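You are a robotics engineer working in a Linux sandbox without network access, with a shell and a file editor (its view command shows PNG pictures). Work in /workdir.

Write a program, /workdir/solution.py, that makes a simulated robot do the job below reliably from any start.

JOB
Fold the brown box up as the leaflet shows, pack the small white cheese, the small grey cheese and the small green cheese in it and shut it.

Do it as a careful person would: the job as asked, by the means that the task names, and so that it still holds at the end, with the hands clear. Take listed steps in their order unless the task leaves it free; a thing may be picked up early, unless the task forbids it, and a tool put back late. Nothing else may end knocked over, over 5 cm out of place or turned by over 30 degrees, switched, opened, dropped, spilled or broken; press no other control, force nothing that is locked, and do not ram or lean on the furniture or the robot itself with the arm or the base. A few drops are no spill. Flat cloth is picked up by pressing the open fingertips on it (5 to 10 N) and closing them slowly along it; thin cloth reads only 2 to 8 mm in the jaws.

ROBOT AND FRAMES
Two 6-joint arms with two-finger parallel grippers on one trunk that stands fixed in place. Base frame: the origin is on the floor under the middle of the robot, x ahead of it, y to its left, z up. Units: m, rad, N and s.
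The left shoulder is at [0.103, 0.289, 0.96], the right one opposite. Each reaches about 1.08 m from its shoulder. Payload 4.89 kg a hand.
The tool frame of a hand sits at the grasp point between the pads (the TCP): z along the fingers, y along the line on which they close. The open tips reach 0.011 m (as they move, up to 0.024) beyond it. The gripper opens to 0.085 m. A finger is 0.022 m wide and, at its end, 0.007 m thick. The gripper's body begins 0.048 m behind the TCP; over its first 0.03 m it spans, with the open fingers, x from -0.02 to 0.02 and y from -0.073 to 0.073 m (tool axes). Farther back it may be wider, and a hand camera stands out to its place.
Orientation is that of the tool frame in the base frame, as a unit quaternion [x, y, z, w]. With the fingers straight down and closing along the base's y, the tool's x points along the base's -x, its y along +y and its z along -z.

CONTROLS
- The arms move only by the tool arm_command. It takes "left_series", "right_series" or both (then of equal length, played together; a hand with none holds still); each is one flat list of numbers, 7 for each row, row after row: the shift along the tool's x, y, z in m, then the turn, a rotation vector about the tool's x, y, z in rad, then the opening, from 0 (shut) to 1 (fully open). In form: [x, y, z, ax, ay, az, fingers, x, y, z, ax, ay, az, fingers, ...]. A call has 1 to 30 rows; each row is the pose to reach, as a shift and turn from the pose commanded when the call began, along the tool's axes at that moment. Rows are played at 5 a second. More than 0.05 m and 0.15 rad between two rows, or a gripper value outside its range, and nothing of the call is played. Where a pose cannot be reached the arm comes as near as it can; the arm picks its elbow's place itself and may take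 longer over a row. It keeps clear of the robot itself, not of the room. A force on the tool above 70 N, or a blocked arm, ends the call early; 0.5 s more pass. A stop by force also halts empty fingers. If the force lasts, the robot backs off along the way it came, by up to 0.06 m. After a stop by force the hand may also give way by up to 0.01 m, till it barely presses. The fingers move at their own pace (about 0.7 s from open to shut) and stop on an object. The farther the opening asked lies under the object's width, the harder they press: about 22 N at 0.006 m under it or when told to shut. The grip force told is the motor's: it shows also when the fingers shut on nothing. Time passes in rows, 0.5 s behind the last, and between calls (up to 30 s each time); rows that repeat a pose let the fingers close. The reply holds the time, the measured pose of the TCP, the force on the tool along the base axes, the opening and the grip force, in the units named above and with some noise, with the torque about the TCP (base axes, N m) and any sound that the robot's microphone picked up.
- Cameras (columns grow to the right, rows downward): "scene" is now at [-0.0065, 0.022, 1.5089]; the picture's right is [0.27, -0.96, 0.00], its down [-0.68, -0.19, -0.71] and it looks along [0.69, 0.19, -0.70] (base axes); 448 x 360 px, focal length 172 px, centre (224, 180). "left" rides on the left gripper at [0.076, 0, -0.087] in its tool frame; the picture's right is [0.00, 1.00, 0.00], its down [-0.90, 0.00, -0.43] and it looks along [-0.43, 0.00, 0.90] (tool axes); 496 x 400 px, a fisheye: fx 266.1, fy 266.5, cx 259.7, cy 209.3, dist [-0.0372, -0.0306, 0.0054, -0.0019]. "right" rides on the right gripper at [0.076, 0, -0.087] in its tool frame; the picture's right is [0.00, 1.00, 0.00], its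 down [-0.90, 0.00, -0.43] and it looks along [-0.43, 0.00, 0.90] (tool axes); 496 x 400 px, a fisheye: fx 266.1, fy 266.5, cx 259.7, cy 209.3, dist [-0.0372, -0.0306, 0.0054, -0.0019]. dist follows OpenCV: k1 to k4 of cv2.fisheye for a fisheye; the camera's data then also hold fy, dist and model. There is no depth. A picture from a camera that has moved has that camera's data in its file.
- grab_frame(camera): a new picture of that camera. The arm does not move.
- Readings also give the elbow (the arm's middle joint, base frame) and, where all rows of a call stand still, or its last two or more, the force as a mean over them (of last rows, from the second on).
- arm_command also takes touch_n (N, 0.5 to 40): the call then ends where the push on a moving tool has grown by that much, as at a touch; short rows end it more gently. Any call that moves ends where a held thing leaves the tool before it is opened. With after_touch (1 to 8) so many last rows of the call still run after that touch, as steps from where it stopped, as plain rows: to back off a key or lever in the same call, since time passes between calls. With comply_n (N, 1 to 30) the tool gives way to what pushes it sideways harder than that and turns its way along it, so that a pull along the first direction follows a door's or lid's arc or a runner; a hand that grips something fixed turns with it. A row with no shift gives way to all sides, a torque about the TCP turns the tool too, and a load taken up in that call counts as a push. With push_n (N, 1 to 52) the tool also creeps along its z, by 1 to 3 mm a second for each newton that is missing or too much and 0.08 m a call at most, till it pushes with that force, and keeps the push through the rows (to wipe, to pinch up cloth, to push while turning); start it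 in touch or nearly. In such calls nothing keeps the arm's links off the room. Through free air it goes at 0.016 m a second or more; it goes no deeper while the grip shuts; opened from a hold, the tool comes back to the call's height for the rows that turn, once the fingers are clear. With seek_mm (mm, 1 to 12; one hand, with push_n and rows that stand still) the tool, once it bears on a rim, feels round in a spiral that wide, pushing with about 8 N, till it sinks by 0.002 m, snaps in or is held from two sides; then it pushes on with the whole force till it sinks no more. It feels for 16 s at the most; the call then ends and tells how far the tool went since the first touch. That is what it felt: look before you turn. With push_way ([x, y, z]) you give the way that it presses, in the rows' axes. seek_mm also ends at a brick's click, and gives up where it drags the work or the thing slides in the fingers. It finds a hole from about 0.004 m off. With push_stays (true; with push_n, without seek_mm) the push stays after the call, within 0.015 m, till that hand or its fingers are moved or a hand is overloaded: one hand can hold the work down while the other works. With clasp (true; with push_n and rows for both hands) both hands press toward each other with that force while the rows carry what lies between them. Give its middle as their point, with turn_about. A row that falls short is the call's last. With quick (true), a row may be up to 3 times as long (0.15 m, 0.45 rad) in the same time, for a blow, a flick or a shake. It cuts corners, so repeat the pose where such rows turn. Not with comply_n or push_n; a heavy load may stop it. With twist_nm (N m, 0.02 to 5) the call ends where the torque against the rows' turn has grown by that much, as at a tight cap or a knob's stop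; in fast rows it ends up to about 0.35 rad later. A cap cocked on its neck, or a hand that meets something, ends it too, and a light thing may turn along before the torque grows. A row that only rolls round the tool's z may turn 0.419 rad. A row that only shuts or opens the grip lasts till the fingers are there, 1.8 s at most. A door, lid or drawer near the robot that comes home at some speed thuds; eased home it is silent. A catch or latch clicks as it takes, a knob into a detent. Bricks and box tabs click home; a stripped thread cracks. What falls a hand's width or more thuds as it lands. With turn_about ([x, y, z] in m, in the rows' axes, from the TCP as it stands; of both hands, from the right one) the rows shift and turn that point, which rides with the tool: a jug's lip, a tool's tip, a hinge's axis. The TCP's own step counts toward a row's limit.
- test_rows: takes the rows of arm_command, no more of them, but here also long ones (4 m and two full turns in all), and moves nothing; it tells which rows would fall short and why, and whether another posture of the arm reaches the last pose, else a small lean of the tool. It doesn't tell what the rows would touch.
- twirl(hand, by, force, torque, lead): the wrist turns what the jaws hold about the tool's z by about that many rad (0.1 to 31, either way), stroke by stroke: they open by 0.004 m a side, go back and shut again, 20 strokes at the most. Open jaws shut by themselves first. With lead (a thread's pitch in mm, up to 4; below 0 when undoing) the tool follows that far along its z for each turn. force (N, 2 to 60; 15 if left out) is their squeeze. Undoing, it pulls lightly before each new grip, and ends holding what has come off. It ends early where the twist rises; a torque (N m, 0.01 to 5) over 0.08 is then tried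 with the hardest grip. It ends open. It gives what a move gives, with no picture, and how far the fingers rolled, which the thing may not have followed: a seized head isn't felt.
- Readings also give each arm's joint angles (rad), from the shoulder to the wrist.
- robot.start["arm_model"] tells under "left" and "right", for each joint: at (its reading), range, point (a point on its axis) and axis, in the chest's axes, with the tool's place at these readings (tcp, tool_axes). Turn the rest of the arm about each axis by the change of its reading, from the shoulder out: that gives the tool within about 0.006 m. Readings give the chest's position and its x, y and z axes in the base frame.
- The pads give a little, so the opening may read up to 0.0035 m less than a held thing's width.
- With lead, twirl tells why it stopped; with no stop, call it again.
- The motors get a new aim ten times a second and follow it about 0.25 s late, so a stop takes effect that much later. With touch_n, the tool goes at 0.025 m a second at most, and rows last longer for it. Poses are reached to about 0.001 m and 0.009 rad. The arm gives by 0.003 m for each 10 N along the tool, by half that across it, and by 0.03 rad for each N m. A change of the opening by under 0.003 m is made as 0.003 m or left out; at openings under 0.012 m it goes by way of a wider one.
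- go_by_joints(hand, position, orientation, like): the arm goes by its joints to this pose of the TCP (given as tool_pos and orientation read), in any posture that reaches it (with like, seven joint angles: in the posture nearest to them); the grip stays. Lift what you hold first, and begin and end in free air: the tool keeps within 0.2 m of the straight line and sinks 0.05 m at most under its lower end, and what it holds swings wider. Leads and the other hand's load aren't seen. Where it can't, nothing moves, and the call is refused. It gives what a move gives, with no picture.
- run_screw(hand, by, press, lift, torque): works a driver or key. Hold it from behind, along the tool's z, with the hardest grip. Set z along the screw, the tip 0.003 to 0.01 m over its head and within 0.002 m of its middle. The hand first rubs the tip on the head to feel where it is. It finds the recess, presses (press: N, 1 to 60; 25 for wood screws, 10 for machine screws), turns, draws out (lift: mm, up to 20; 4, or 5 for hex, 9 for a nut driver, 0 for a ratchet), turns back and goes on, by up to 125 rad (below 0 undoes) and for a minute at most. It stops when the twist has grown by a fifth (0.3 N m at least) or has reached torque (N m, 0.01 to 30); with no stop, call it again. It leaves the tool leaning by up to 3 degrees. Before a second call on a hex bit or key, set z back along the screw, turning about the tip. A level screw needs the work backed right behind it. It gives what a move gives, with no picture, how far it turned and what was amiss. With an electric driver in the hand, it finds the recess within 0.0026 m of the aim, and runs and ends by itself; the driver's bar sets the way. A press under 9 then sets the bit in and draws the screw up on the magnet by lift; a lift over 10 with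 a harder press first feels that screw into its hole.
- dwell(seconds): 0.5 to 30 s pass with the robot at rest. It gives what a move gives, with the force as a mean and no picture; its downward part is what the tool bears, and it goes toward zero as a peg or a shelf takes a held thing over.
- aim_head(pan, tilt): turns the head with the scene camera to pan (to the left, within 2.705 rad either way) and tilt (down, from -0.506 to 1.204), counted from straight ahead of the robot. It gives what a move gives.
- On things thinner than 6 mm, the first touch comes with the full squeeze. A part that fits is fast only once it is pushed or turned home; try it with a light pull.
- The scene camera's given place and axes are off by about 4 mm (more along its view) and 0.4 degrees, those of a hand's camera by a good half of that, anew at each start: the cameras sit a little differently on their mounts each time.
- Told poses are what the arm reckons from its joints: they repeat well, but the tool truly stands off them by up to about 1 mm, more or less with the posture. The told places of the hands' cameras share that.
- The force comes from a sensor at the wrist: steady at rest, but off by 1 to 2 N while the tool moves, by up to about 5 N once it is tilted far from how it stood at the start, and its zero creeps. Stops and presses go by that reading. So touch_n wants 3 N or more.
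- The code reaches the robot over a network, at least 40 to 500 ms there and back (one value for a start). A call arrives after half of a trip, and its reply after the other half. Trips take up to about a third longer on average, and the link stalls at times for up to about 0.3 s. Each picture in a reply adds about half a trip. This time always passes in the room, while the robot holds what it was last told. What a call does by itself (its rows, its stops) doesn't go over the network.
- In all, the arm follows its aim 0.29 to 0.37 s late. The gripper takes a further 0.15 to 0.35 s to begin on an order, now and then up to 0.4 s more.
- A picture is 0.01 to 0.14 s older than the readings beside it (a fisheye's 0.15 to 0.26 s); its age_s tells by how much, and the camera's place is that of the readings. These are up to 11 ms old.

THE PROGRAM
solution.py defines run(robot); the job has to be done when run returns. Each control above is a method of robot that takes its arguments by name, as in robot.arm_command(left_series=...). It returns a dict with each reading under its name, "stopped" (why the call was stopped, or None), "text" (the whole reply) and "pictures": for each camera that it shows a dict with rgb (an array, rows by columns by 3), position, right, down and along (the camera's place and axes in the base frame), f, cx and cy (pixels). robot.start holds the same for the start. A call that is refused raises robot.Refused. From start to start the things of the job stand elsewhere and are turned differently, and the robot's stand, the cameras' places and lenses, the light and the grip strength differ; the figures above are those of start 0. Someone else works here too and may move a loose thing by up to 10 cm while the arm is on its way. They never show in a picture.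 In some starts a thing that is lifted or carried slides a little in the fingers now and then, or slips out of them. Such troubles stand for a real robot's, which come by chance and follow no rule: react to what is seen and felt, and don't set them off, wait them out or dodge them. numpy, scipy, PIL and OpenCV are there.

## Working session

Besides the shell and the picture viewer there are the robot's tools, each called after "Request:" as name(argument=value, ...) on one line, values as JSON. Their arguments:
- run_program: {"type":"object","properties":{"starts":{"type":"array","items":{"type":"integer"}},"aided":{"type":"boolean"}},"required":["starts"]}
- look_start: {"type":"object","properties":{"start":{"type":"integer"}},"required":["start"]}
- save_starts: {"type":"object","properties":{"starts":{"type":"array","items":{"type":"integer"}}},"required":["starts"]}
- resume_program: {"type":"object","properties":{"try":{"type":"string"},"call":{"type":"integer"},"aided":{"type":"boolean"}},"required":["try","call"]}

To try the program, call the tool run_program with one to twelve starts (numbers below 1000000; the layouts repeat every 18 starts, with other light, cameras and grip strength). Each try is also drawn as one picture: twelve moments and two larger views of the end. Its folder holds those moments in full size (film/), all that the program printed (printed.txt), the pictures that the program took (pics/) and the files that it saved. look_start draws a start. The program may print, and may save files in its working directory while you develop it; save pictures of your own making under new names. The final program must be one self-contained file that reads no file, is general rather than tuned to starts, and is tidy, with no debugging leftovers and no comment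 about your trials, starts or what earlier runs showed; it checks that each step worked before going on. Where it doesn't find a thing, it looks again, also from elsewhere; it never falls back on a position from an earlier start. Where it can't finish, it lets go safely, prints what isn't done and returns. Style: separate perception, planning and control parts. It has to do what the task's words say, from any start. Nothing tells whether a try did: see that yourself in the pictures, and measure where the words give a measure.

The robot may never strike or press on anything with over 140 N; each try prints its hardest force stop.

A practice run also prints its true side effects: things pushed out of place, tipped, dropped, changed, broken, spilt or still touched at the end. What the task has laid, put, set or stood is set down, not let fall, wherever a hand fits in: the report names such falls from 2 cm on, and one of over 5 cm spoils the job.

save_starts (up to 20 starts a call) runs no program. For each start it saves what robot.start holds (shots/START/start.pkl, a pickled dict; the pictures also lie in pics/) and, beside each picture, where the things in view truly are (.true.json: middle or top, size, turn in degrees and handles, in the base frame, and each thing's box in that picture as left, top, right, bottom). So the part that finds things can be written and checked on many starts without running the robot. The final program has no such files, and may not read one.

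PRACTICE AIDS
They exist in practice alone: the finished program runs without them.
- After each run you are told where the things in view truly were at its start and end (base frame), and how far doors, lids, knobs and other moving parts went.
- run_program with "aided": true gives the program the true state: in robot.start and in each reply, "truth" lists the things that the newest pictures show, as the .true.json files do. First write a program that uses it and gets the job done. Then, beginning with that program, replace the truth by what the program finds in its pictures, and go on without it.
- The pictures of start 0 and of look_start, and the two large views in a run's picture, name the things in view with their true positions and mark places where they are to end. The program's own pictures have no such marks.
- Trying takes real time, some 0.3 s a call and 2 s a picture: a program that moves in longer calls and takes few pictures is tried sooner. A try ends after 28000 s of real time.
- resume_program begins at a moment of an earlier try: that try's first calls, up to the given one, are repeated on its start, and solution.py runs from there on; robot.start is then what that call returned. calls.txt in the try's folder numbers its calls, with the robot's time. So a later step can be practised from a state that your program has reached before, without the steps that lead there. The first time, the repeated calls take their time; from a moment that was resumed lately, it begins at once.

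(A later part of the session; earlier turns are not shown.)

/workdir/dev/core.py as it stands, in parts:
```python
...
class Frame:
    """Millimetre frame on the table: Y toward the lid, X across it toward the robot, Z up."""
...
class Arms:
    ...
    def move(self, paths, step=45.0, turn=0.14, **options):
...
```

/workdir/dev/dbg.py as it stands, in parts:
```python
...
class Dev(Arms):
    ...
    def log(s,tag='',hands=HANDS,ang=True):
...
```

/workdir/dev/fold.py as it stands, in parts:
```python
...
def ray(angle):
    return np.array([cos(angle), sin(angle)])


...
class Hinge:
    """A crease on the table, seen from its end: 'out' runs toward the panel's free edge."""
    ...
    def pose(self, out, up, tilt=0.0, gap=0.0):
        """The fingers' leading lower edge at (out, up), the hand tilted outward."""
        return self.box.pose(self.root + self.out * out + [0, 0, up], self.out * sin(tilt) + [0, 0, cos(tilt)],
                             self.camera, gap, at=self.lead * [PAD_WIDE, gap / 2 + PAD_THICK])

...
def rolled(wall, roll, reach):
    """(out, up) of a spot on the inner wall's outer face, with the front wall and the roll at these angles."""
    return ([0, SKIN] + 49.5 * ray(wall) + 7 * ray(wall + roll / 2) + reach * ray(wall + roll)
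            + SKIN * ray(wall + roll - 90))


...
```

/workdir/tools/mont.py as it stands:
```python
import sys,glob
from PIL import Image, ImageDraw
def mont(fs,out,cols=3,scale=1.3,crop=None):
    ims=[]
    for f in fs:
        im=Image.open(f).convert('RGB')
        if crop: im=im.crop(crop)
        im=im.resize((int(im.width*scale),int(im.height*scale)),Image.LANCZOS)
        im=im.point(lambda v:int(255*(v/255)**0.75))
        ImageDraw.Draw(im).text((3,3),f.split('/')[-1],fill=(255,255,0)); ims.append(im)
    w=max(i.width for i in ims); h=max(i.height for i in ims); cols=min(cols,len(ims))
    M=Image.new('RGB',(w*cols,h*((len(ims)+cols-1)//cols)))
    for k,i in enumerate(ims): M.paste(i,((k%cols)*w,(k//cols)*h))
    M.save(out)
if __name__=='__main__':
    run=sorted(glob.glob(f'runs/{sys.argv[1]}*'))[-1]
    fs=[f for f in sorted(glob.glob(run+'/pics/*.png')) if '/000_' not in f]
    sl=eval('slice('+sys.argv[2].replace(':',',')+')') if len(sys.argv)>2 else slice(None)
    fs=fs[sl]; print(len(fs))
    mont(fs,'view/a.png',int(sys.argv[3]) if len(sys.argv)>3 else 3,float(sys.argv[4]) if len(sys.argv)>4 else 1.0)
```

View /workdir/view/a.png

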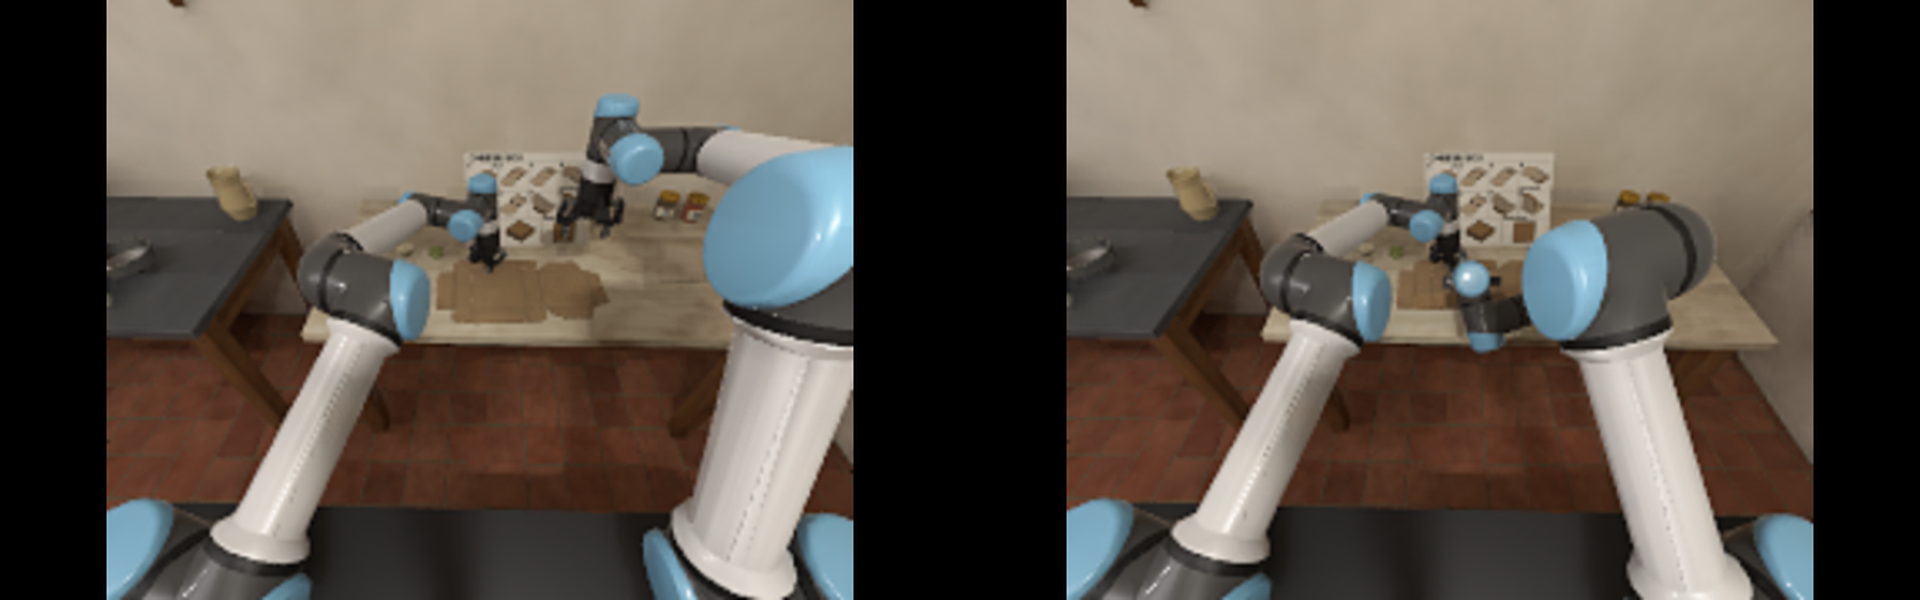

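```bash
cd /workdir && cat > tools/show.py <<'E'
import sys,glob
sys.path.insert(0,'/workdir/tools')
from mont import mont
run=sorted(glob.glob(f'/workdir/runs/{sys.argv[1]}*'))[-1]
fs=sorted(glob.glob(run+'/pics/*.png'))
fs=fs[eval('slice('+sys.argv[2].replace(':',',').replace(',,',',None,')+(' None' if sys.argv[2].endswith(':') else '')+')')]
print([f.split('/')[-1] for f in fs])
mont(fs,'/workdir/view/a.png',int(sys.argv[3]) if len(sys.argv)>3 else 3,float(sys.argv[4]) if len(sys.argv)>4 else 1.0)
E
python3 tools/show.py 019 -1: 1 1.8
```

```text
['086_right.png']
```

View /workdir/view/a.png

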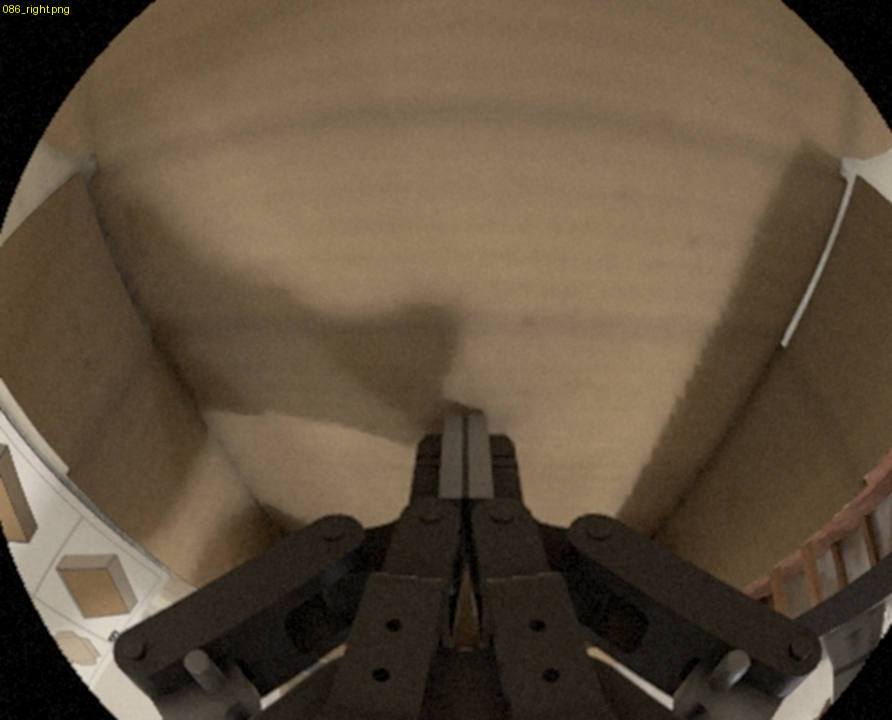

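```bash
cd /workdir && python3 - <<'E'
s=open('dev/fold.py').read()
s=s.replace("7 * ray(wall + roll / 2)","7 * ray(wall + max(min(14, roll / 2), roll - 95))")
open('dev/fold.py','w').write(s)
E
cat > dev/e4.py <<'E'
def run(robot):
    a=Dev(robot); a.box=box=Frame(0.7435,-0.1015,np.radians(-91))
    h='left'; a.log('start',[h]); hinge=Hinge(box,(0,-81.5),(0,-1))
    P=lambda w,r,d=35,gap=0: hinge.pose(*rolled(w,r,d),gap=gap)
    for w,r in ((45,92),(55,95),(62,100),(66,108),(68,116),(70,124),(72,132),(75,140)):
        a.move({h:P(w,r,37)},step=8); a.log(f'{w} {r}',[h])
E
./mk dev/fold.py dev/e4.py
```

```text
(no output)
```

Request:
resume_program(try="019_start14", call=60, aided=true)

```text
start 14: the program ran to its end; ended at 128 s after 8 calls; force stops 0; side effects: cheese box is still touched; cheese box inner is still touched; picture: runs/020_start14/film.png
truly, at the start (base frame, m): brown box middle [0.775, -0.041, 0.741], turned -177.0 degrees; small white cheese middle [0.955, 0.268, 0.749], turned -139.0 degrees; brown box inside top [0.775, -0.043, 0.743], turned -177.0 degrees; small grey cheese middle [0.643, 0.237, 0.749], turned -159.0 degrees; small green cheese middle [0.941, 0.164, 0.749], turned 173.0 degrees; brown box right lid wing middle [0.684, -0.256, 0.741], turned to 0.0 degrees (shut 90.0, open 0.0); brown box lid middle [0.784, -0.248, 0.741], turned to 0.0 degrees (shut 90.0, open 0.0); brown box right back ear middle [0.669, -0.152, 0.741], turned to 0.0 degrees (shut 90.0, open 0.0); brown box back wall middle [0.78, -0.147, 0.741], turned to -0.0 degrees (shut 90.0, open 0.0); brown box lid flap middle [0.789, -0.344, 0.741], turned to 0.0 degrees (shut 90.0, open 0.0); brown box left lid wing middle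 [0.885, -0.247, 0.741], turned to 0.0 degrees (shut 90.0, open 0.0); brown box right side middle [0.664, -0.046, 0.741], turned to 0.0 degrees (shut 90.0, open 0.0); brown box left back ear middle [0.891, -0.142, 0.741], turned to 0.0 degrees (shut 90.0, open 0.0); brown box left side middle [0.886, -0.036, 0.741], turned to 0.0 degrees (shut 90.0, open 0.0); brown box right front ear middle [0.659, 0.061, 0.741], turned to -0.0 degrees (shut 90.0, open 0.0); brown box front wall middle [0.77, 0.065, 0.741], turned to -0.0 degrees (shut 90.0, open 0.0)
truly, at the end (base frame, m): brown box middle [0.743, -0.102, 0.741], turned 179.0 degrees; brown box inside top [0.743, -0.103, 0.743], turned 179.0 degrees; small grey cheese middle [0.643, 0.237, 0.749], turned -159.0 degrees; small green cheese middle [0.941, 0.164, 0.749], turned 173.0 degrees; brown box inner wall middle [0.744, -0.037, 0.797], turned to 84.9 degrees (shut 90.0, open 0.0); brown box wall top middle [0.745, -0.013, 0.793], turned to 12.8 degrees (shut 90.0, open 0.0); brown box front wall middle [0.745, -0.016, 0.766], turned to 81.4 degrees (shut 90.0, open 0.0); brown box back wall middle [0.741, -0.208, 0.741], turned to 0.3 degrees (shut 90.0, open 0.0); brown box right front ear middle [0.679, -0.032, 0.771], turned to 109.4 degrees (shut 90.0, open 0.0); brown box left front ear middle [0.809, -0.034, 0.771], turned to 108.6 degrees (shut 90.0, open 0.0); brown box right side middle [0.651, -0.1, 0.765], turned to 77.3 degrees (shut 90.0, open 0.0); brown box left side middle [0.835, -0.104, 0.765], turned to 77.4 degrees (shut 90.0, open 0.0); brown box right back ear middle [0.648, -0.205, 0.765], turned to -0.7 degrees (shut 90.0, open 0.0); brown box left back ear middle [0.833, -0.209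, 0.765], turned to -1.2 degrees (shut 90.0, open 0.0); brown box lid middle [0.738, -0.309, 0.742], turned to -0.3 degrees (shut 90.0, open 0.0); brown box right lid wing middle [0.637, -0.31, 0.742], turned to 0.0 degrees (shut 90.0, open 0.0)
truly, parts that move: brown box right lid wing turns from 90 (shut) to 0 (open) degrees: 0 at the start, 0 to 0 on the way, 0 at the end; brown box lid turns from 90 (shut) to 0 (open) degrees: 0 at the start, -0.3 to 0 on the way, -0.3 at the end; brown box right back ear turns from 90 (shut) to 0 (open) degrees: 0 at the start, -0.7 to 0.1 on the way, -0.7 at the end; brown box back wall turns from 90 (shut) to 0 (open) degrees: -0 at the start, -0 to 0.3 on the way, 0.3 at the end; brown box lid flap turns from 90 (shut) to 0 (open) degrees: 0 at the start, 0 to 0 on the way, -0 at the end; brown box left lid wing turns from 90 (shut) to 0 (open) degrees: 0 at the start, 0 to 0 on the way, 0 at the end; brown box right side turns from 90 (shut) to 0 (open) degrees: 0 at the start, 0 to 134.6 on the way, 77.3 at the end; brown box left back ear turns from 90 (shut) to 0 (open) degrees: 0 at the start, -2.1 to 0 on the way, -1.2 at the end
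118.3 start |L(2.1 -112.5 63.7) e(0.0 0.0 0.0) F(-1.0 -3.5 0.9) g0 | Rs=73 Ls=74 Rfe=84 Lfe=83 fw=39 wt=14 iw=74 B(0 1 1) 0,0
119.6 45 92 |L(0.4 -100.0 69.8) e(0.3 1.0 1.0) F(0.5 -2.4 1.5) g0 | Rs=73 Ls=74 Rfe=84 Lfe=83 fw=48 wt=13 iw=72 B(0 1 1) 0,0
120.8 55 95 |L(0.6 -87.8 68.8) e(0.5 0.2 0.4) F(-1.3 -2.1 2.2) g0 | Rs=73 Ls=74 Rfe=84 Lfe=83 fw=56 wt=13 iw=76 B(0 1 1) 0,0
122.1 62 100 |L(0.3 -78.2 66.6) e(0.3 0.4 1.7) F(-1.2 -2.2 2.8) g0 | Rs=73 Ls=74 Rfe=84 Lfe=83 fw=63 wt=13 iw=80 B(0 1 1) 0,0
123.4 66 108 |L(0.4 -71.3 63.8) e(0.3 1.8 4.8) F(2.2 -1.3 8.0) g0 | Rs=73 Ls=74 Rfe=90 Lfe=89 fw=68 wt=13 iw=83 B(0 1 1) 0,0
124.5 68 116 |L(0.4 -67.2 62.1) e(0.4 2.7 8.8) F(3.6 1.2 16.6) g0 | Rs=74 Ls=74 Rfe=95 Lfe=95 fw=72 wt=13 iw=83 B(0 1 1) 0,0
125.5 70 124 |L(0.3 -63.4 61.0) e(0.3 4.4 13.6) F(5.3 3.5 24.1) g0 | Rs=74 Ls=75 Rfe=101 Lfe=100 fw=76 wt=13 iw=83 B(0 1 1) 0,0
126.6 72 132 |L(0.3 -60.6 59.9) e(0.4 6.0 18.4) F(6.2 7.2 33.0) g0 | Rs=75 Ls=76 Rfe=105 Lfe=104 fw=78 wt=13 iw=84 B(0 1 1) 0,0
127.7 75 140 |L(0.3 -57.8 58.3) e(0.4 8.2 22.9) F(7.6 9.8 39.5) g0 | Rs=77 Ls=77 Rfe=109 Lfe=108 fw=81 wt=13 iw=85 B(0 1 1) 0,0
```

```bash
cd /workdir; ls; cat dev/core.py; cat dev/dbg.py
```

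```text
dev
mk
pics
runs
shots
solution.py
start0
tools
view
import numpy as np
import cv2
from scipy.spatial.transform import Rotation as Rot

TABLE = 0.740
HANDS = ('left', 'right')


class Trouble(Exception):
    """A step did not work."""


def unit(v):
    v = np.asarray(v, float)
    return v / np.linalg.norm(v)


def cos(deg):
    return np.cos(np.radians(deg))


def sin(deg):
    return np.sin(np.radians(deg))


def tool_axes(z, x):
    z = unit(z)
    x = np.asarray(x, float)
    x = unit(x - z * (x @ z))
    return np.column_stack([x, np.cross(z, x), z])


DOWN = np.diag([-1.0, 1.0, -1.0])


def to_wrist(R):
    """Tilt (two numbers) and roll of a tool against straight down; blending these never winds the wrist up."""
    axis = np.cross(DOWN[:, 2], R[:, 2])
    tilt = axis * np.arctan2(np.linalg.norm(axis), -R[2, 2]) / max(np.linalg.norm(axis), 1e-9)
    flat = Rot.from_rotvec(-tilt).as_matrix() @ R @ DOWN
    return np.array([tilt[0], tilt[1], np.arctan2(flat[1, 0], flat[0, 0])])


def from_wrist(w):
    return (Rot.from_rotvec([w[0], w[1], 0]) * Rot.from_rotvec([0, 0, w[2]])).as_matrix() @ DOWN


def tip_reach(gap):
    """How far the fingertips stand beyond the TCP at this opening (mm)."""
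    swing = 37.0 - (85.4 - gap) / 2
    return np.sqrt(57.5 ** 2 - swing ** 2) - 33.0


class Frame:
    """Millimetre frame on the table: Y toward the lid, X across it toward the robot, Z up."""

    def __init__(self, x, y, heading):
        self.x, self.y, self.heading = x, y, heading
        along = np.array([np.cos(heading), np.sin(heading), 0.0])
        across = np.array([along[1], -along[0], 0.0])
        self.mirrored = along[1] > 0
        self.axes = np.column_stack([-across if self.mirrored else across, along, [0, 0, 1.0]])
        self.origin = np.array([x, y, TABLE])

    def world(self, p):
        return self.origin + np.asarray(p, float) @ self.axes.T * 1e-3

    def local(self, p):
        return (np.asarray(p, float) - self.origin) @ self.axes * 1e3

    def pose(self, point, body=(0, 0, 1), camera=(1, 0, 0), gap=0.0, at=(0, 0)):
        """Tool pose that puts a spot of the fingertips' plane (at: tool x, y) on a point."""
        A = tool_axes(-np.asarray(body, float), camera)
        tcp = np.asarray(point, float) - A @ [at[0], at[1], tip_reach(gap)]
        return self.world(tcp), tool_axes(self.axes @ A[:, 2], self.axes @ A[:, 0]), gap


def lean(x=0.0, y=0.0):
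    """Direction from the fingertips to a hand that leans so many degrees toward +X and +Y."""
    return unit([sin(x) * cos(y), sin(y) * cos(x), cos(x) * cos(y)])


class Arms:
    def __init__(self, robot):
        self.robot = robot
        self.reading = robot.start
        self.aim = {}
        for hand in HANDS:
            self.aim[hand] = (*self.measured(hand), min(85.0, self.gap(hand)))

    def measured(self, hand):
        return (np.array(self.reading[hand + '_tool_pos']),
                Rot.from_quat(self.reading[hand + '_orientation']).as_matrix())

    def gap(self, hand):
        return self.reading[hand + '_finger_gap'] * 1e3

    def force(self, hand):
        return np.array(self.reading[hand + '_ft_force'])

    def tip(self, hand):
        p, R = self.measured(hand)
        return p + R[:, 2] * tip_reach(self.gap(hand)) * 1e-3

    def resync(self, *hands):
        for hand in hands or HANDS:
            self.aim[hand] = (*self.measured(hand), self.aim[hand][2])

    def rows(self, paths, step, turn):
        paths = {h: p if isinstance(p, list) else [p] for h, p in paths.items()}
        rows = {h: [] for h in paths}
        last = {h: self.aim[h] for h in paths}
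        for k in range(max(map(len, paths.values()))):
            goal = {h: p[min(k, len(p) - 1)] for h, p in paths.items()}
            ends = {h: (to_wrist(last[h][1]), to_wrist(goal[h][1])) for h in paths}
            count = max(1, *(int(np.ceil(max(np.linalg.norm(goal[h][0] - last[h][0]) * 1e3 / step,
                                             1.15 * np.linalg.norm(w1 - w0) / turn)))
                             for h, (w0, w1) in ends.items()))
            for h, (w0, w1) in ends.items():
                p0, (p1, _, gap) = last[h][0], goal[h]
                rows[h] += [(p0 + (p1 - p0) * t, from_wrist(w0 + (w1 - w0) * t), gap)
                            for t in np.arange(1, count + 1) / count]
            last = goal
        return rows

    def move(self, paths, step=45.0, turn=0.14, **options):
        rows = self.rows(paths, step, turn)
        for first in range(0, len(next(iter(rows.values()))), 30):
            series = {}
            for hand, poses in rows.items():
                p0, R0, _ = self.aim[hand]
                poses = poses[first:first + 30]
                series[hand + '_series'] = [
                    float(v) for p, R, gap in poses
                    for v in (*(R0.T @ (p - p0)), *Rot.from_matrix(R0.T @ R).as_rotvec(), min(1.0, gap / 85))]
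                self.aim[hand] = poses[-1]
            self.reading = self.robot.arm_command(**series, **options)
            if 'out of reach' in self.reading['text']:
                self.resync(*rows)
                raise Trouble('a pose is out of reach')
            if self.reading['stopped']:
                self.resync(*rows)
                return True
        return False

    def shifted(self, hand, by=(0, 0, 0), gap=None):
        p, R, old = self.aim[hand]
        return p + np.asarray(by, float) * 1e-3, R, old if gap is None else gap

    def hold_still(self, hand, rows, gap=None, **options):
        return self.move({hand: [self.shifted(hand, gap=gap)] * rows}, **options)

    def dwell(self, seconds):
        self.reading = self.robot.dwell(seconds=seconds)
SHORT={'right side':'Rs','left side':'Ls','right front ear':'Rfe','left front ear':'Lfe','right back ear':'Rbe','left back ear':'Lbe','front wall':'fw','wall top':'wt','inner wall':'iw','back wall':'bw','lid':'lid','lid flap':'flap','right lid wing':'Rw','left lid wing':'Lw'}
def fm(v,d=1): return '('+' '.join(f'{x:.{d}f}' for x in v)+')'
class Dev(Arms):
    box=None
    def things(s): return {t['name']:t for t in s.reading.get('truth',[])}
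    def truebox(s):
        th=s.things()
        if 'brown box' not in th: return s.box
        b=th['brown box']; c=np.array(b['centre'][:2]); a=np.radians(b['yaw']+90)
        ax=np.array([np.cos(a),np.sin(a)])
        # refine with the hinge pivots (each rounded to 1 mm)
        M={'back wall':(0,81.5),'front wall':(0,-81.5),'right side':(86.5,0),'left side':(-86.5,0)}
        P=[(np.zeros(2),c)]+[(np.array(v)*1e-3,np.array(th['brown box '+k]['pivot'][:2])) for k,v in M.items() if 'brown box '+k in th]
        for k in ('back wall','front wall'):
            pass
        ex=np.array([ax[1],-ax[0]])
        c=np.mean([w-ex*m[0]-ax*m[1] for m,w in P],0)
        return Frame(c[0],c[1],a)
    def log(s,tag='',hands=HANDS,ang=True):
        r=s.reading; out=f"{r['clock']:.1f} {tag}"
        for h in hands:
            e=(s.measured(h)[0]-s.aim[h][0])@s.box.axes*1e3
            out+=f" |{h[0].upper()}{fm(s.box.local(s.tip(h)))} e{fm(e)} F{fm(s.force(h)@s.box.axes)} g{s.gap(h):.0f}"
        th=s.things()
        if ang:
            out+=' | '+' '.join(f"{v}={th['brown box '+k]['now']:.0f}" for k,v in SHORT.items() if 'brown box '+k in th and abs(th['brown box '+k]['now'])>1.5)
        if 'brown box' in th:
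            b=th['brown box']; out+=f" B{fm(s.box.local(b['centre']),0)} {(b['yaw']+90-np.degrees(s.box.heading)+180)%360-180:.0f},{b['tilt']}"
        print(out)
        for l in r['text'].split('\n'):
            if l.strip() and not any(l.startswith(k) for k in ('clock','left_','right_','chest','head pan','right joints','left joints','stopped in row')): print('    >>',l[:140])
        if r['stopped'] and 'as much as was asked' not in r['text']: print('    STOP',r['stopped'][:150])
    def grab(s,c):
        r=s.robot.grab_frame(camera=c); s.reading={**s.reading,**{k:v for k,v in r.items() if k=='truth'}}; return r['pictures'][c]
```

```bash
cd /workdir; cat dev/fold.py; cat dev/e3.py; cat dev/e2.py; cat mk; cat tools/dry.py; cat tools/show.py
```

```text
PAD_WIDE, PAD_THICK = 11.0, 7.0
SHOULDERS = {'left': np.array([0.06, 0.42, 0.96]), 'right': np.array([0.06, -0.42, 0.96])}
SIDE_HINGE, END_HINGE, SKIN = 86.5, 81.5, 1.5


def ray(angle):
    return np.array([cos(angle), sin(angle)])


def pad_path(length, angle, tilt, reach, squeeze, start):
    """(out, up) from the crease of a pad's lower edge that carries a panel by its edge, then by its face."""
    under = np.array([0, SKIN]) + SKIN * ray(angle - 90)
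    flush = 90 - tilt
    if angle >= flush:
        return under + reach * ray(angle) - squeeze * ray(angle - 90)
    slid = np.interp(angle, [45, flush], [length * sin(start), length - reach])
    return under + (length - squeeze) * ray(angle) - slid * ray(flush)


class Hinge:
    """A crease on the table, seen from its end: 'out' runs toward the panel's free edge."""

    def __init__(self, box, root, out, camera=(1, 0, 0)):
        self.box, self.root, self.out, self.camera = box, np.array([*root, 0.0]), np.array([*out, 0.0]), np.array(camera, float)
        self.lead = -self.out @ tool_axes((0, 0, -1), camera)[:, :2]

    def pose(self, out, up, tilt=0.0, gap=0.0):
        """The fingers' leading lower edge at (out, up), the hand tilted outward."""
        return self.box.pose(self.root + self.out * out + [0, 0, up], self.out * sin(tilt) + [0, 0, cos(tilt)],
                             self.camera, gap, at=self.lead * [PAD_WIDE, gap / 2 + PAD_THICK])

    def where(self, a, hand):
        p = self.box.local(a.tip(hand)) - self.root
        return p @ self.out - abs(self.lead) @ [PAD_WIDE, a.gap(hand) / 2 + PAD_THICK], p[2]


def meet_edge(a, hinge, hand, length):
    a.move({hand: [hinge.pose(length + 7, z) for z in (75, 8)]})
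    a.resync(hand)
    on_table = a.move({hand: hinge.pose(length + 7, -2.5)}, touch_n=3)
    floor = hinge.where(a, hand)[1] if on_table else 0.0
    a.move({hand: hinge.pose(length + 6, floor + 0.3)})
    felt = a.move({hand: hinge.pose(length - 7, floor + 0.3)}, touch_n=4)
    edge = hinge.where(a, hand)[0]
    a.log(f'edge {on_table} {felt} floor {floor:.1f} out {edge:.1f}', [hand])
    return edge, floor


def nudge(a, hinge, hand, length, angles=(13, 27)):
    """Pry the flat panel up a little by friction on its edge, so that it stays off the table."""
    for squeeze in (8, 10, 12):
        edge, floor = meet_edge(a, hinge, hand, length)
        path = [(length - squeeze, -0.6)] + [(length - squeeze) * ray(t) for t in angles]
        a.move({hand: [hinge.pose(edge - length + out, floor + up) for out, up in path]})
        a.log('nudged', [hand])
        held = a.force(hand) @ hinge.box.axes @ hinge.out > 3 or not a.reading['text']
        a.move({hand: [hinge.pose(edge + 5, floor + up) for up in (16, 1)]})
        a.log('down', [hand])
        if held:
            return edge - length, floor
    raise Trouble('no lift')


def raise_panel(a, hinge, hand, length, top, reach, tilt=10):
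    crease, floor = nudge(a, hinge, hand, length)
    def P(angle):
        t = np.interp(angle, [30, 140], [0, tilt])
        squeeze = np.interp(angle, [0, 25, 45, 65], [7, 6, 3, 1.5])
        out, up = pad_path(length, angle, t, reach, squeeze, 5)
        return hinge.pose(crease + out, max(up, 0) + floor, t)
    for angles in ((5, 18, 31, 44, 54, 62, 70), (80, 90, 100), np.linspace(110, top, 4)):
        a.move({hand: [P(t) for t in angles]})
        a.log(f'to {angles[-1]}', [hand])
    a.dwell(4)
    a.move({hand: [P(t) for t in (top - 20, top - 40)] + [hinge.pose(28, z, tilt) for z in (35, 90)]})
    a.log('released', [hand])


def rolled(wall, roll, reach):
    """(out, up) of a spot on the inner wall's outer face, with the front wall and the roll at these angles."""
    return ([0, SKIN] + 49.5 * ray(wall) + 7 * ray(wall + max(min(14, roll / 2), roll - 95)) + reach * ray(wall + roll)
            + SKIN * ray(wall + roll - 90))


def roll_front(a, box, hand):
    crease, floor = nudge(a, Hinge(box, (0, -END_HINGE - 53), (0, -1)), hand, 50.5, (14, 28, 42, 55))
    hinge = Hinge(box, (0, -END_HINGE - crease), (0, -1))
    P = lambda p, gap=0: hinge.pose(p[0], p[1] + floor, gap=gap)
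    for rolls in ((15, 30, 45, 60), (75, 90)):
        a.move({hand: [P(rolled(0, r, 47 - np.interp(r, [30, 90], [5, 2])) - [0, 10]) for r in rolls]}); a.log(f'roll {rolls[-1]}', [hand])
    for walls in ((8, 16, 24, 32), (40, 50, 60), (68, 76, 84), (90,)):
        a.move({hand: [P(rolled(w, 90 + w / 6, 35)) for w in walls]}); a.log(f'wall {walls[-1]}', [hand])
    a.grab('right')
    return hinge, floor


def let_go(a, hand):
    a.resync(hand)
    a.move({hand: a.shifted(hand, (0, 0, 85))})
    a.resync(hand)


def hold_down(a, box, hand, point, body, camera, force):
    P = lambda z: box.pose((*point, z), body, camera)
    a.move({hand: [P(90), P(12)]})
    a.resync(hand)
    a.move({hand: P(-3)}, touch_n=4)
    way = unit(0.2 * unit((SHOULDERS[hand] - a.tip(hand)) * [1, 1, 0]) - [0, 0, 1])
    a.hold_still(hand, 6, push_n=force, push_stays=True, push_way=[float(v) for v in way @ a.aim[hand][1]])
    a.log('holding', [hand])


def sweep_ear(a, box, hand, s, end, top, body=(0, 0, 1), upright=79):
    up = np.array([s * cos(upright), 0, sin(upright)])
    inward = np.array([-s * sin(upright), 0, cos(upright)])
    out = np.array([0, end, 0])
    root = np.array([s * SIDE_HINGE, end * 79, SKIN]) + 10 * up
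    def P(angle, clear=0, lift=0):
        back = sin(angle) * out - cos(angle) * inward
        stand = SKIN + PAD_WIDE * abs(back[0]) + PAD_THICK * abs(back[1]) + clear
        p = root + 37 * (cos(angle) * out + sin(angle) * inward) + stand * back
        return box.pose((p[0], p[1], max(p[2], 12) + lift), body, (1, 0, 0))
    a.move({hand: [P(0, 30, 65), P(0, 30)]})
    a.move({hand: [P(t) for t in range(0, 91, 15)]}); a.log('ear 90', [hand])
    a.move({hand: [P(t) for t in np.linspace(105, top, 5)]}); a.log(f'ear {top}', [hand])
    a.dwell(3)
    a.move({hand: [P(t) for t in (top - 20, top - 40)] + [P(110, 0, 60)]}); a.log('ear off', [hand])


FRONT_END, LID_END = -187.5, 321.0


def end_pose(box, end, out, up):
    Y = (LID_END if end > 0 else FRONT_END) + end * out
    return box.pose((0, Y, up), lean(0, 4 * end), (0, -end, 0), 85, at=(PAD_WIDE, 0))


def carry_blank(a, box, goal):
    ends = {'left': -1, 'right': 1}
    a.move({h: [end_pose(box, e, 8, z) for z in (70, 8)] for h, e in ends.items()})
    a.resync()
    floor = {}
    for h, e in ends.items():
        a.move({h: end_pose(box, e, 8, -3)}, touch_n=3)
        floor[h] = box.local(a.tip(h))[2] - 0.77
        a.log('floor', [h])
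    a.move({h: [end_pose(box, e, o, floor[h] + 0.8) for o in (7, -1.5)] for h, e in ends.items()}, step=5)
    a.log('clasped')
    turn = (goal.heading - box.heading + np.pi) % (2 * np.pi) - np.pi
    count = int(np.ceil((np.hypot(goal.x - box.x, goal.y - box.y) + 0.33 * abs(turn)) / 0.015)) + 1
    way = [Frame(box.x + (goal.x - box.x) * t, box.y + (goal.y - box.y) * t, box.heading + turn * t)
           for t in np.arange(1, count + 1) / count]
    a.move({h: [end_pose(f, e, -1.5, floor[h] + 0.8) for f in way] for h, e in ends.items()})
    a.box = goal
    a.log('carried')
    a.move({h: [end_pose(goal, e, 8, z) for z in (floor[h] + 1, 90)] for h, e in ends.items()})
    a.log('off')
def run(robot):
    a=Dev(robot); a.box=box=a.truebox() if a.reading['text'] else Frame(0.745,-0.1,-np.pi/2)
    for s,lifter,holder in ((-1,'right','left'),(1,'left','right')):
        hinge=Hinge(box,(s*SIDE_HINGE,0),(s,0))
        body,cam=(lean(30),(1,0,0)) if s<0 else (lean(-6,18),(1,1.2,0))
        a.move({lifter:hinge.pose(55,90),holder:box.pose((-s*58,0,90),body,cam)})
        hold_down(a,box,holder,(-s*58,0),body,cam,35)
        raise_panel(a,hinge,lifter,48,141,33,tilt=25 if s>0 else 8)
        let_go(a,holder)
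        if a.reading['text']: a.box=box=a.truebox()
    hold_down(a,box,'right',(0,40),lean(0,22),(0,1,0),35)
    if a.reading['text']: a.box=box=a.truebox()
    sweep_ear(a,box,'left',1,-1,150,lean(0,-5))
    sweep_ear(a,box,'left',-1,-1,150,lean(0,-5))
    roll_front(a,box,'left')
def run(robot):
    a=Dev(robot); a.box=box=a.truebox()
    goal=Frame(0.745,-0.10,-np.pi/2)
    carry_blank(a,box,goal)
    a.box=box=a.truebox() if a.reading['text'] else goal; print(box.x,box.y,np.degrees(box.heading))
    fold_pair(a,box,86.5,48.5,0,85,140,33)
    a.move({'left':box.pose((130,-150,100)),'right':box.pose((-60,60,100),lean(0,20),(1,0,0))})
    if a.reading['text']: a.box=box=a.truebox()
    hold_down(a,box,'right',(0,45),lean(0,20),(1,0,0),25)
    sweep_ear(a,box,'left',1,-1,158,lean(0,-5))
    sweep_ear(a,box,'left',-1,-1,158,lean(0,-5))
    a.dwell(1); a.log('end')
    a.grab('left');a.grab('right')
#!/bin/bash
# build an experiment: mk file [more files]
cd /workdir; cat dev/core.py dev/dbg.py "$@" > solution.py
"""kinematic dry run of solution.py: reach, hand-hand clearance, table clearance"""
import sys,pickle,json,glob,numpy as np
sys.path.insert(0,'/workdir/tools')
from kin import *
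def seg(a,b,r):
    n=max(2,int(np.linalg.norm(b-a)/0.015)+1); return [(*(a+(b-a)*t),r) for t in np.linspace(0,1,n)]
def tipr(gap): return (np.sqrt(57.5**2-(37-(85.4-gap)/2)**2)-33)*1e-3
def spheres(arm,q,gap):
    p,R,P,A=arm.fk(q); S={}
    lat=P[4]-P[3]; lat/=np.linalg.norm(lat); z=R[:,2]; wc=P[5]-0.1*z
    up=P[2]+lat*0.131
    S['upper']=seg(P[1],up,0.05); S['elbow']=seg(up+lat*0.02,P[2],0.065); S['fore']=seg(P[2],P[3],0.042)
    d=(wc-P[4])/np.linalg.norm(wc-P[4])
    S['w1']=seg(P[3]-lat*0.02,P[4],0.043); S['w2']=seg(P[4]-0.025*d,wc,0.043); S['w3']=seg(wc-0.025*z,P[5],0.043)
    S['palm']=seg(P[5],p-0.085*z,0.04)
    S['cam']=seg(p+R@[0.04,0,-0.115],p+R@[0.082,0,-0.102],0.024)
    t=tipr(gap); g=gap*5e-4; F=[]
    for s in (1,-1):
        for x in (-0.007,0.007):
            F+=seg(p+R@[x,s*(g+0.004),t-0.004],p+R@[x,s*(g+0.004),t-0.035],0.004)
            F+=seg(p+R@[x,s*(g+0.008),t-0.037],p+R@[x,s*(g+0.022),t-0.05],0.009)
            F+=seg(p+R@[x,s*(g+0.022),t-0.05],p+R@[x,s*0.05,-0.08],0.01)
    S['finger']=F
    names=[k for k,v in S.items() for _ in v]
    return np.array([x for v in S.values() for x in v]),names
class Fake:
    class Refused(Exception): pass
    def __init__(s,start=14,box=None,init=None,verbose=True):
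        d=pickle.load(open(f'/workdir/shots/{start}/start.pkl','rb')); s.arms=arms(start); s.verbose=verbose
        th={}
        for f in glob.glob(f'/workdir/shots/{start}/pics/*.true.json'):
            for t in json.load(open(f))['things']:
                if 'moves' not in t: th[t['name']]=t
        if box: th['brown box'].update(centre=[box[0],box[1],0.741],yaw=box[2])
        s.truth=list(th.values()); s.d=d; s.t=0; s.n=0
        s.q={h:a.at.copy() for h,a in s.arms.items()}; s.gap={h:85. for h in s.q}
        s.cmd={h:s.arms[h].fk(s.q[h])[:2] for h in s.q}; s.start=s.reply(); s.worst=[0,1,1]; s.tag=''
    def place(s,folder,call):
        pass
    def reply(s,stopped=None):
        r=dict(s.d); r.update(clock=s.t,stopped=stopped,text='',truth=s.truth)
        for h in s.q:
            p,R=s.cmd[h]
            r[h+'_tool_pos']=list(p); r[h+'_orientation']=list(Rot.from_matrix(R).as_quat()); r[h+'_finger_gap']=s.gap[h]*1e-3; r[h+'_ft_force']=list(np.random.choice([-20.,20.],3))
            r[h+'_joint angles']=[*s.q[h][:2],0,*s.q[h][2:]]
        return r
    def dwell(s,seconds): s.t+=seconds; s.n+=1; return s.reply()
    def aim_head(s,**k): return s.reply()
    def grab_frame(s,camera): s.n+=1; return s.reply()
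    def arm_command(s,left_series=None,right_series=None,**kw):
        ser={h:np.reshape(v,(-1,7)) for h,v in (('left',left_series),('right',right_series)) if v is not None}
        n=len(next(iter(ser.values()))); assert n<=30; c0=dict(s.cmd); s.n+=1; s.t+=n*0.2+0.8
        we=(0,''); wc=(1,''); wt=(1,''); wl=(9,'')
        for k in range(n):
            for h,v in ser.items():
                p=c0[h][0]+c0[h][1]@v[k,:3]; R=c0[h][1]@Rot.from_rotvec(v[k,3:6]).as_matrix()
                assert np.linalg.norm(p-s.cmd[h][0])<=0.0501 and Rot.from_matrix(R@s.cmd[h][1].T).magnitude()<=0.1501
                s.cmd[h]=(p,R); s.gap[h]=v[k,6]*85; a=s.arms[h]
                s.q[h],e=a.ik(p,R,s.q[h]); we=max(we,(e,h))
                m=np.minimum(s.q[h]-a.rng[:,0],a.rng[:,1]-s.q[h]); wl=min(wl,(m.min(),f'{h[0]}{m.argmin()}'))
            (A,an),(B,bn)=[spheres(s.arms[h],s.q[h],s.gap[h]) for h in ('left','right')]
            D=np.linalg.norm(A[:,None,:3]-B[None,:,:3],axis=2)-A[:,3:]-B[:,3]; i,j=np.unravel_index(D.argmin(),D.shape)
            wc=min(wc,(D.min(),an[i]+'/'+bn[j]))
            for X,nm,h in ((A,an,'L'),(B,bn,'R')):
                z=np.where((X[:,0]>0.56)&(np.array(nm)!='finger'),X[:,2]-X[:,3]-0.74,1); wt=min(wt,(z.min(),h+nm[z.argmin()]))
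        bad=we[0]>3e-4 or wc[0]<0.015 or wt[0]<0.01 or wl[0]<0.15
        s.worst=[max(s.worst[0],we[0]),min(s.worst[1],wc[0]),min(s.worst[2],wt[0])]
        if s.verbose>1 or (bad and s.verbose):
            import inspect; fr=[f for f in inspect.stack()[1:] if f.function not in ('move','hold_still')][0]
            print(f'#{s.n} {fr.function}:{fr.lineno} ik {we[0]*1e3:.1f}{we[1][:1]} clear {wc[0]*1e3:.0f} {wc[1]} table {wt[0]*1e3:.0f} {wt[1]} limit {wl[0]:.2f} {wl[1]}',file=sys.stderr)
        return s.reply('touch' if 'touch_n' in kw else None)
if __name__=='__main__':
    import io,contextlib
    g={'__name__':'sol'}; exec(compile(open('/workdir/solution.py').read(),'solution.py','exec'),g)
    start=int(sys.argv[1]); v=int(sys.argv[2]) if len(sys.argv)>2 else 1
    box=[float(x) for x in sys.argv[3].split(',')] if len(sys.argv)>3 else None
    np.random.seed(int(sys.argv[4]) if len(sys.argv)>4 else 0); f=Fake(start,box,verbose=v)
    with contextlib.redirect_stdout(io.StringIO()): g['run'](f)
    print('calls',f.n,'time',round(f.t),'worst',np.round(np.array(f.worst)*1e3,1))
import sys,glob
sys.path.insert(0,'/workdir/tools')
from mont import mont
run=sorted(glob.glob(f'/workdir/runs/{sys.argv[1]}*'))[-1]
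fs=sorted(glob.glob(run+'/pics/*.png'))
fs=fs[eval('slice('+sys.argv[2].replace(':',',').replace(',,',',None,')+(' None' if sys.argv[2].endswith(':') else '')+')')]
print([f.split('/')[-1] for f in fs])
mont(fs,'/workdir/view/a.png',int(sys.argv[3]) if len(sys.argv)>3 else 3,float(sys.argv[4]) if len(sys.argv)>4 else 1.0)
```

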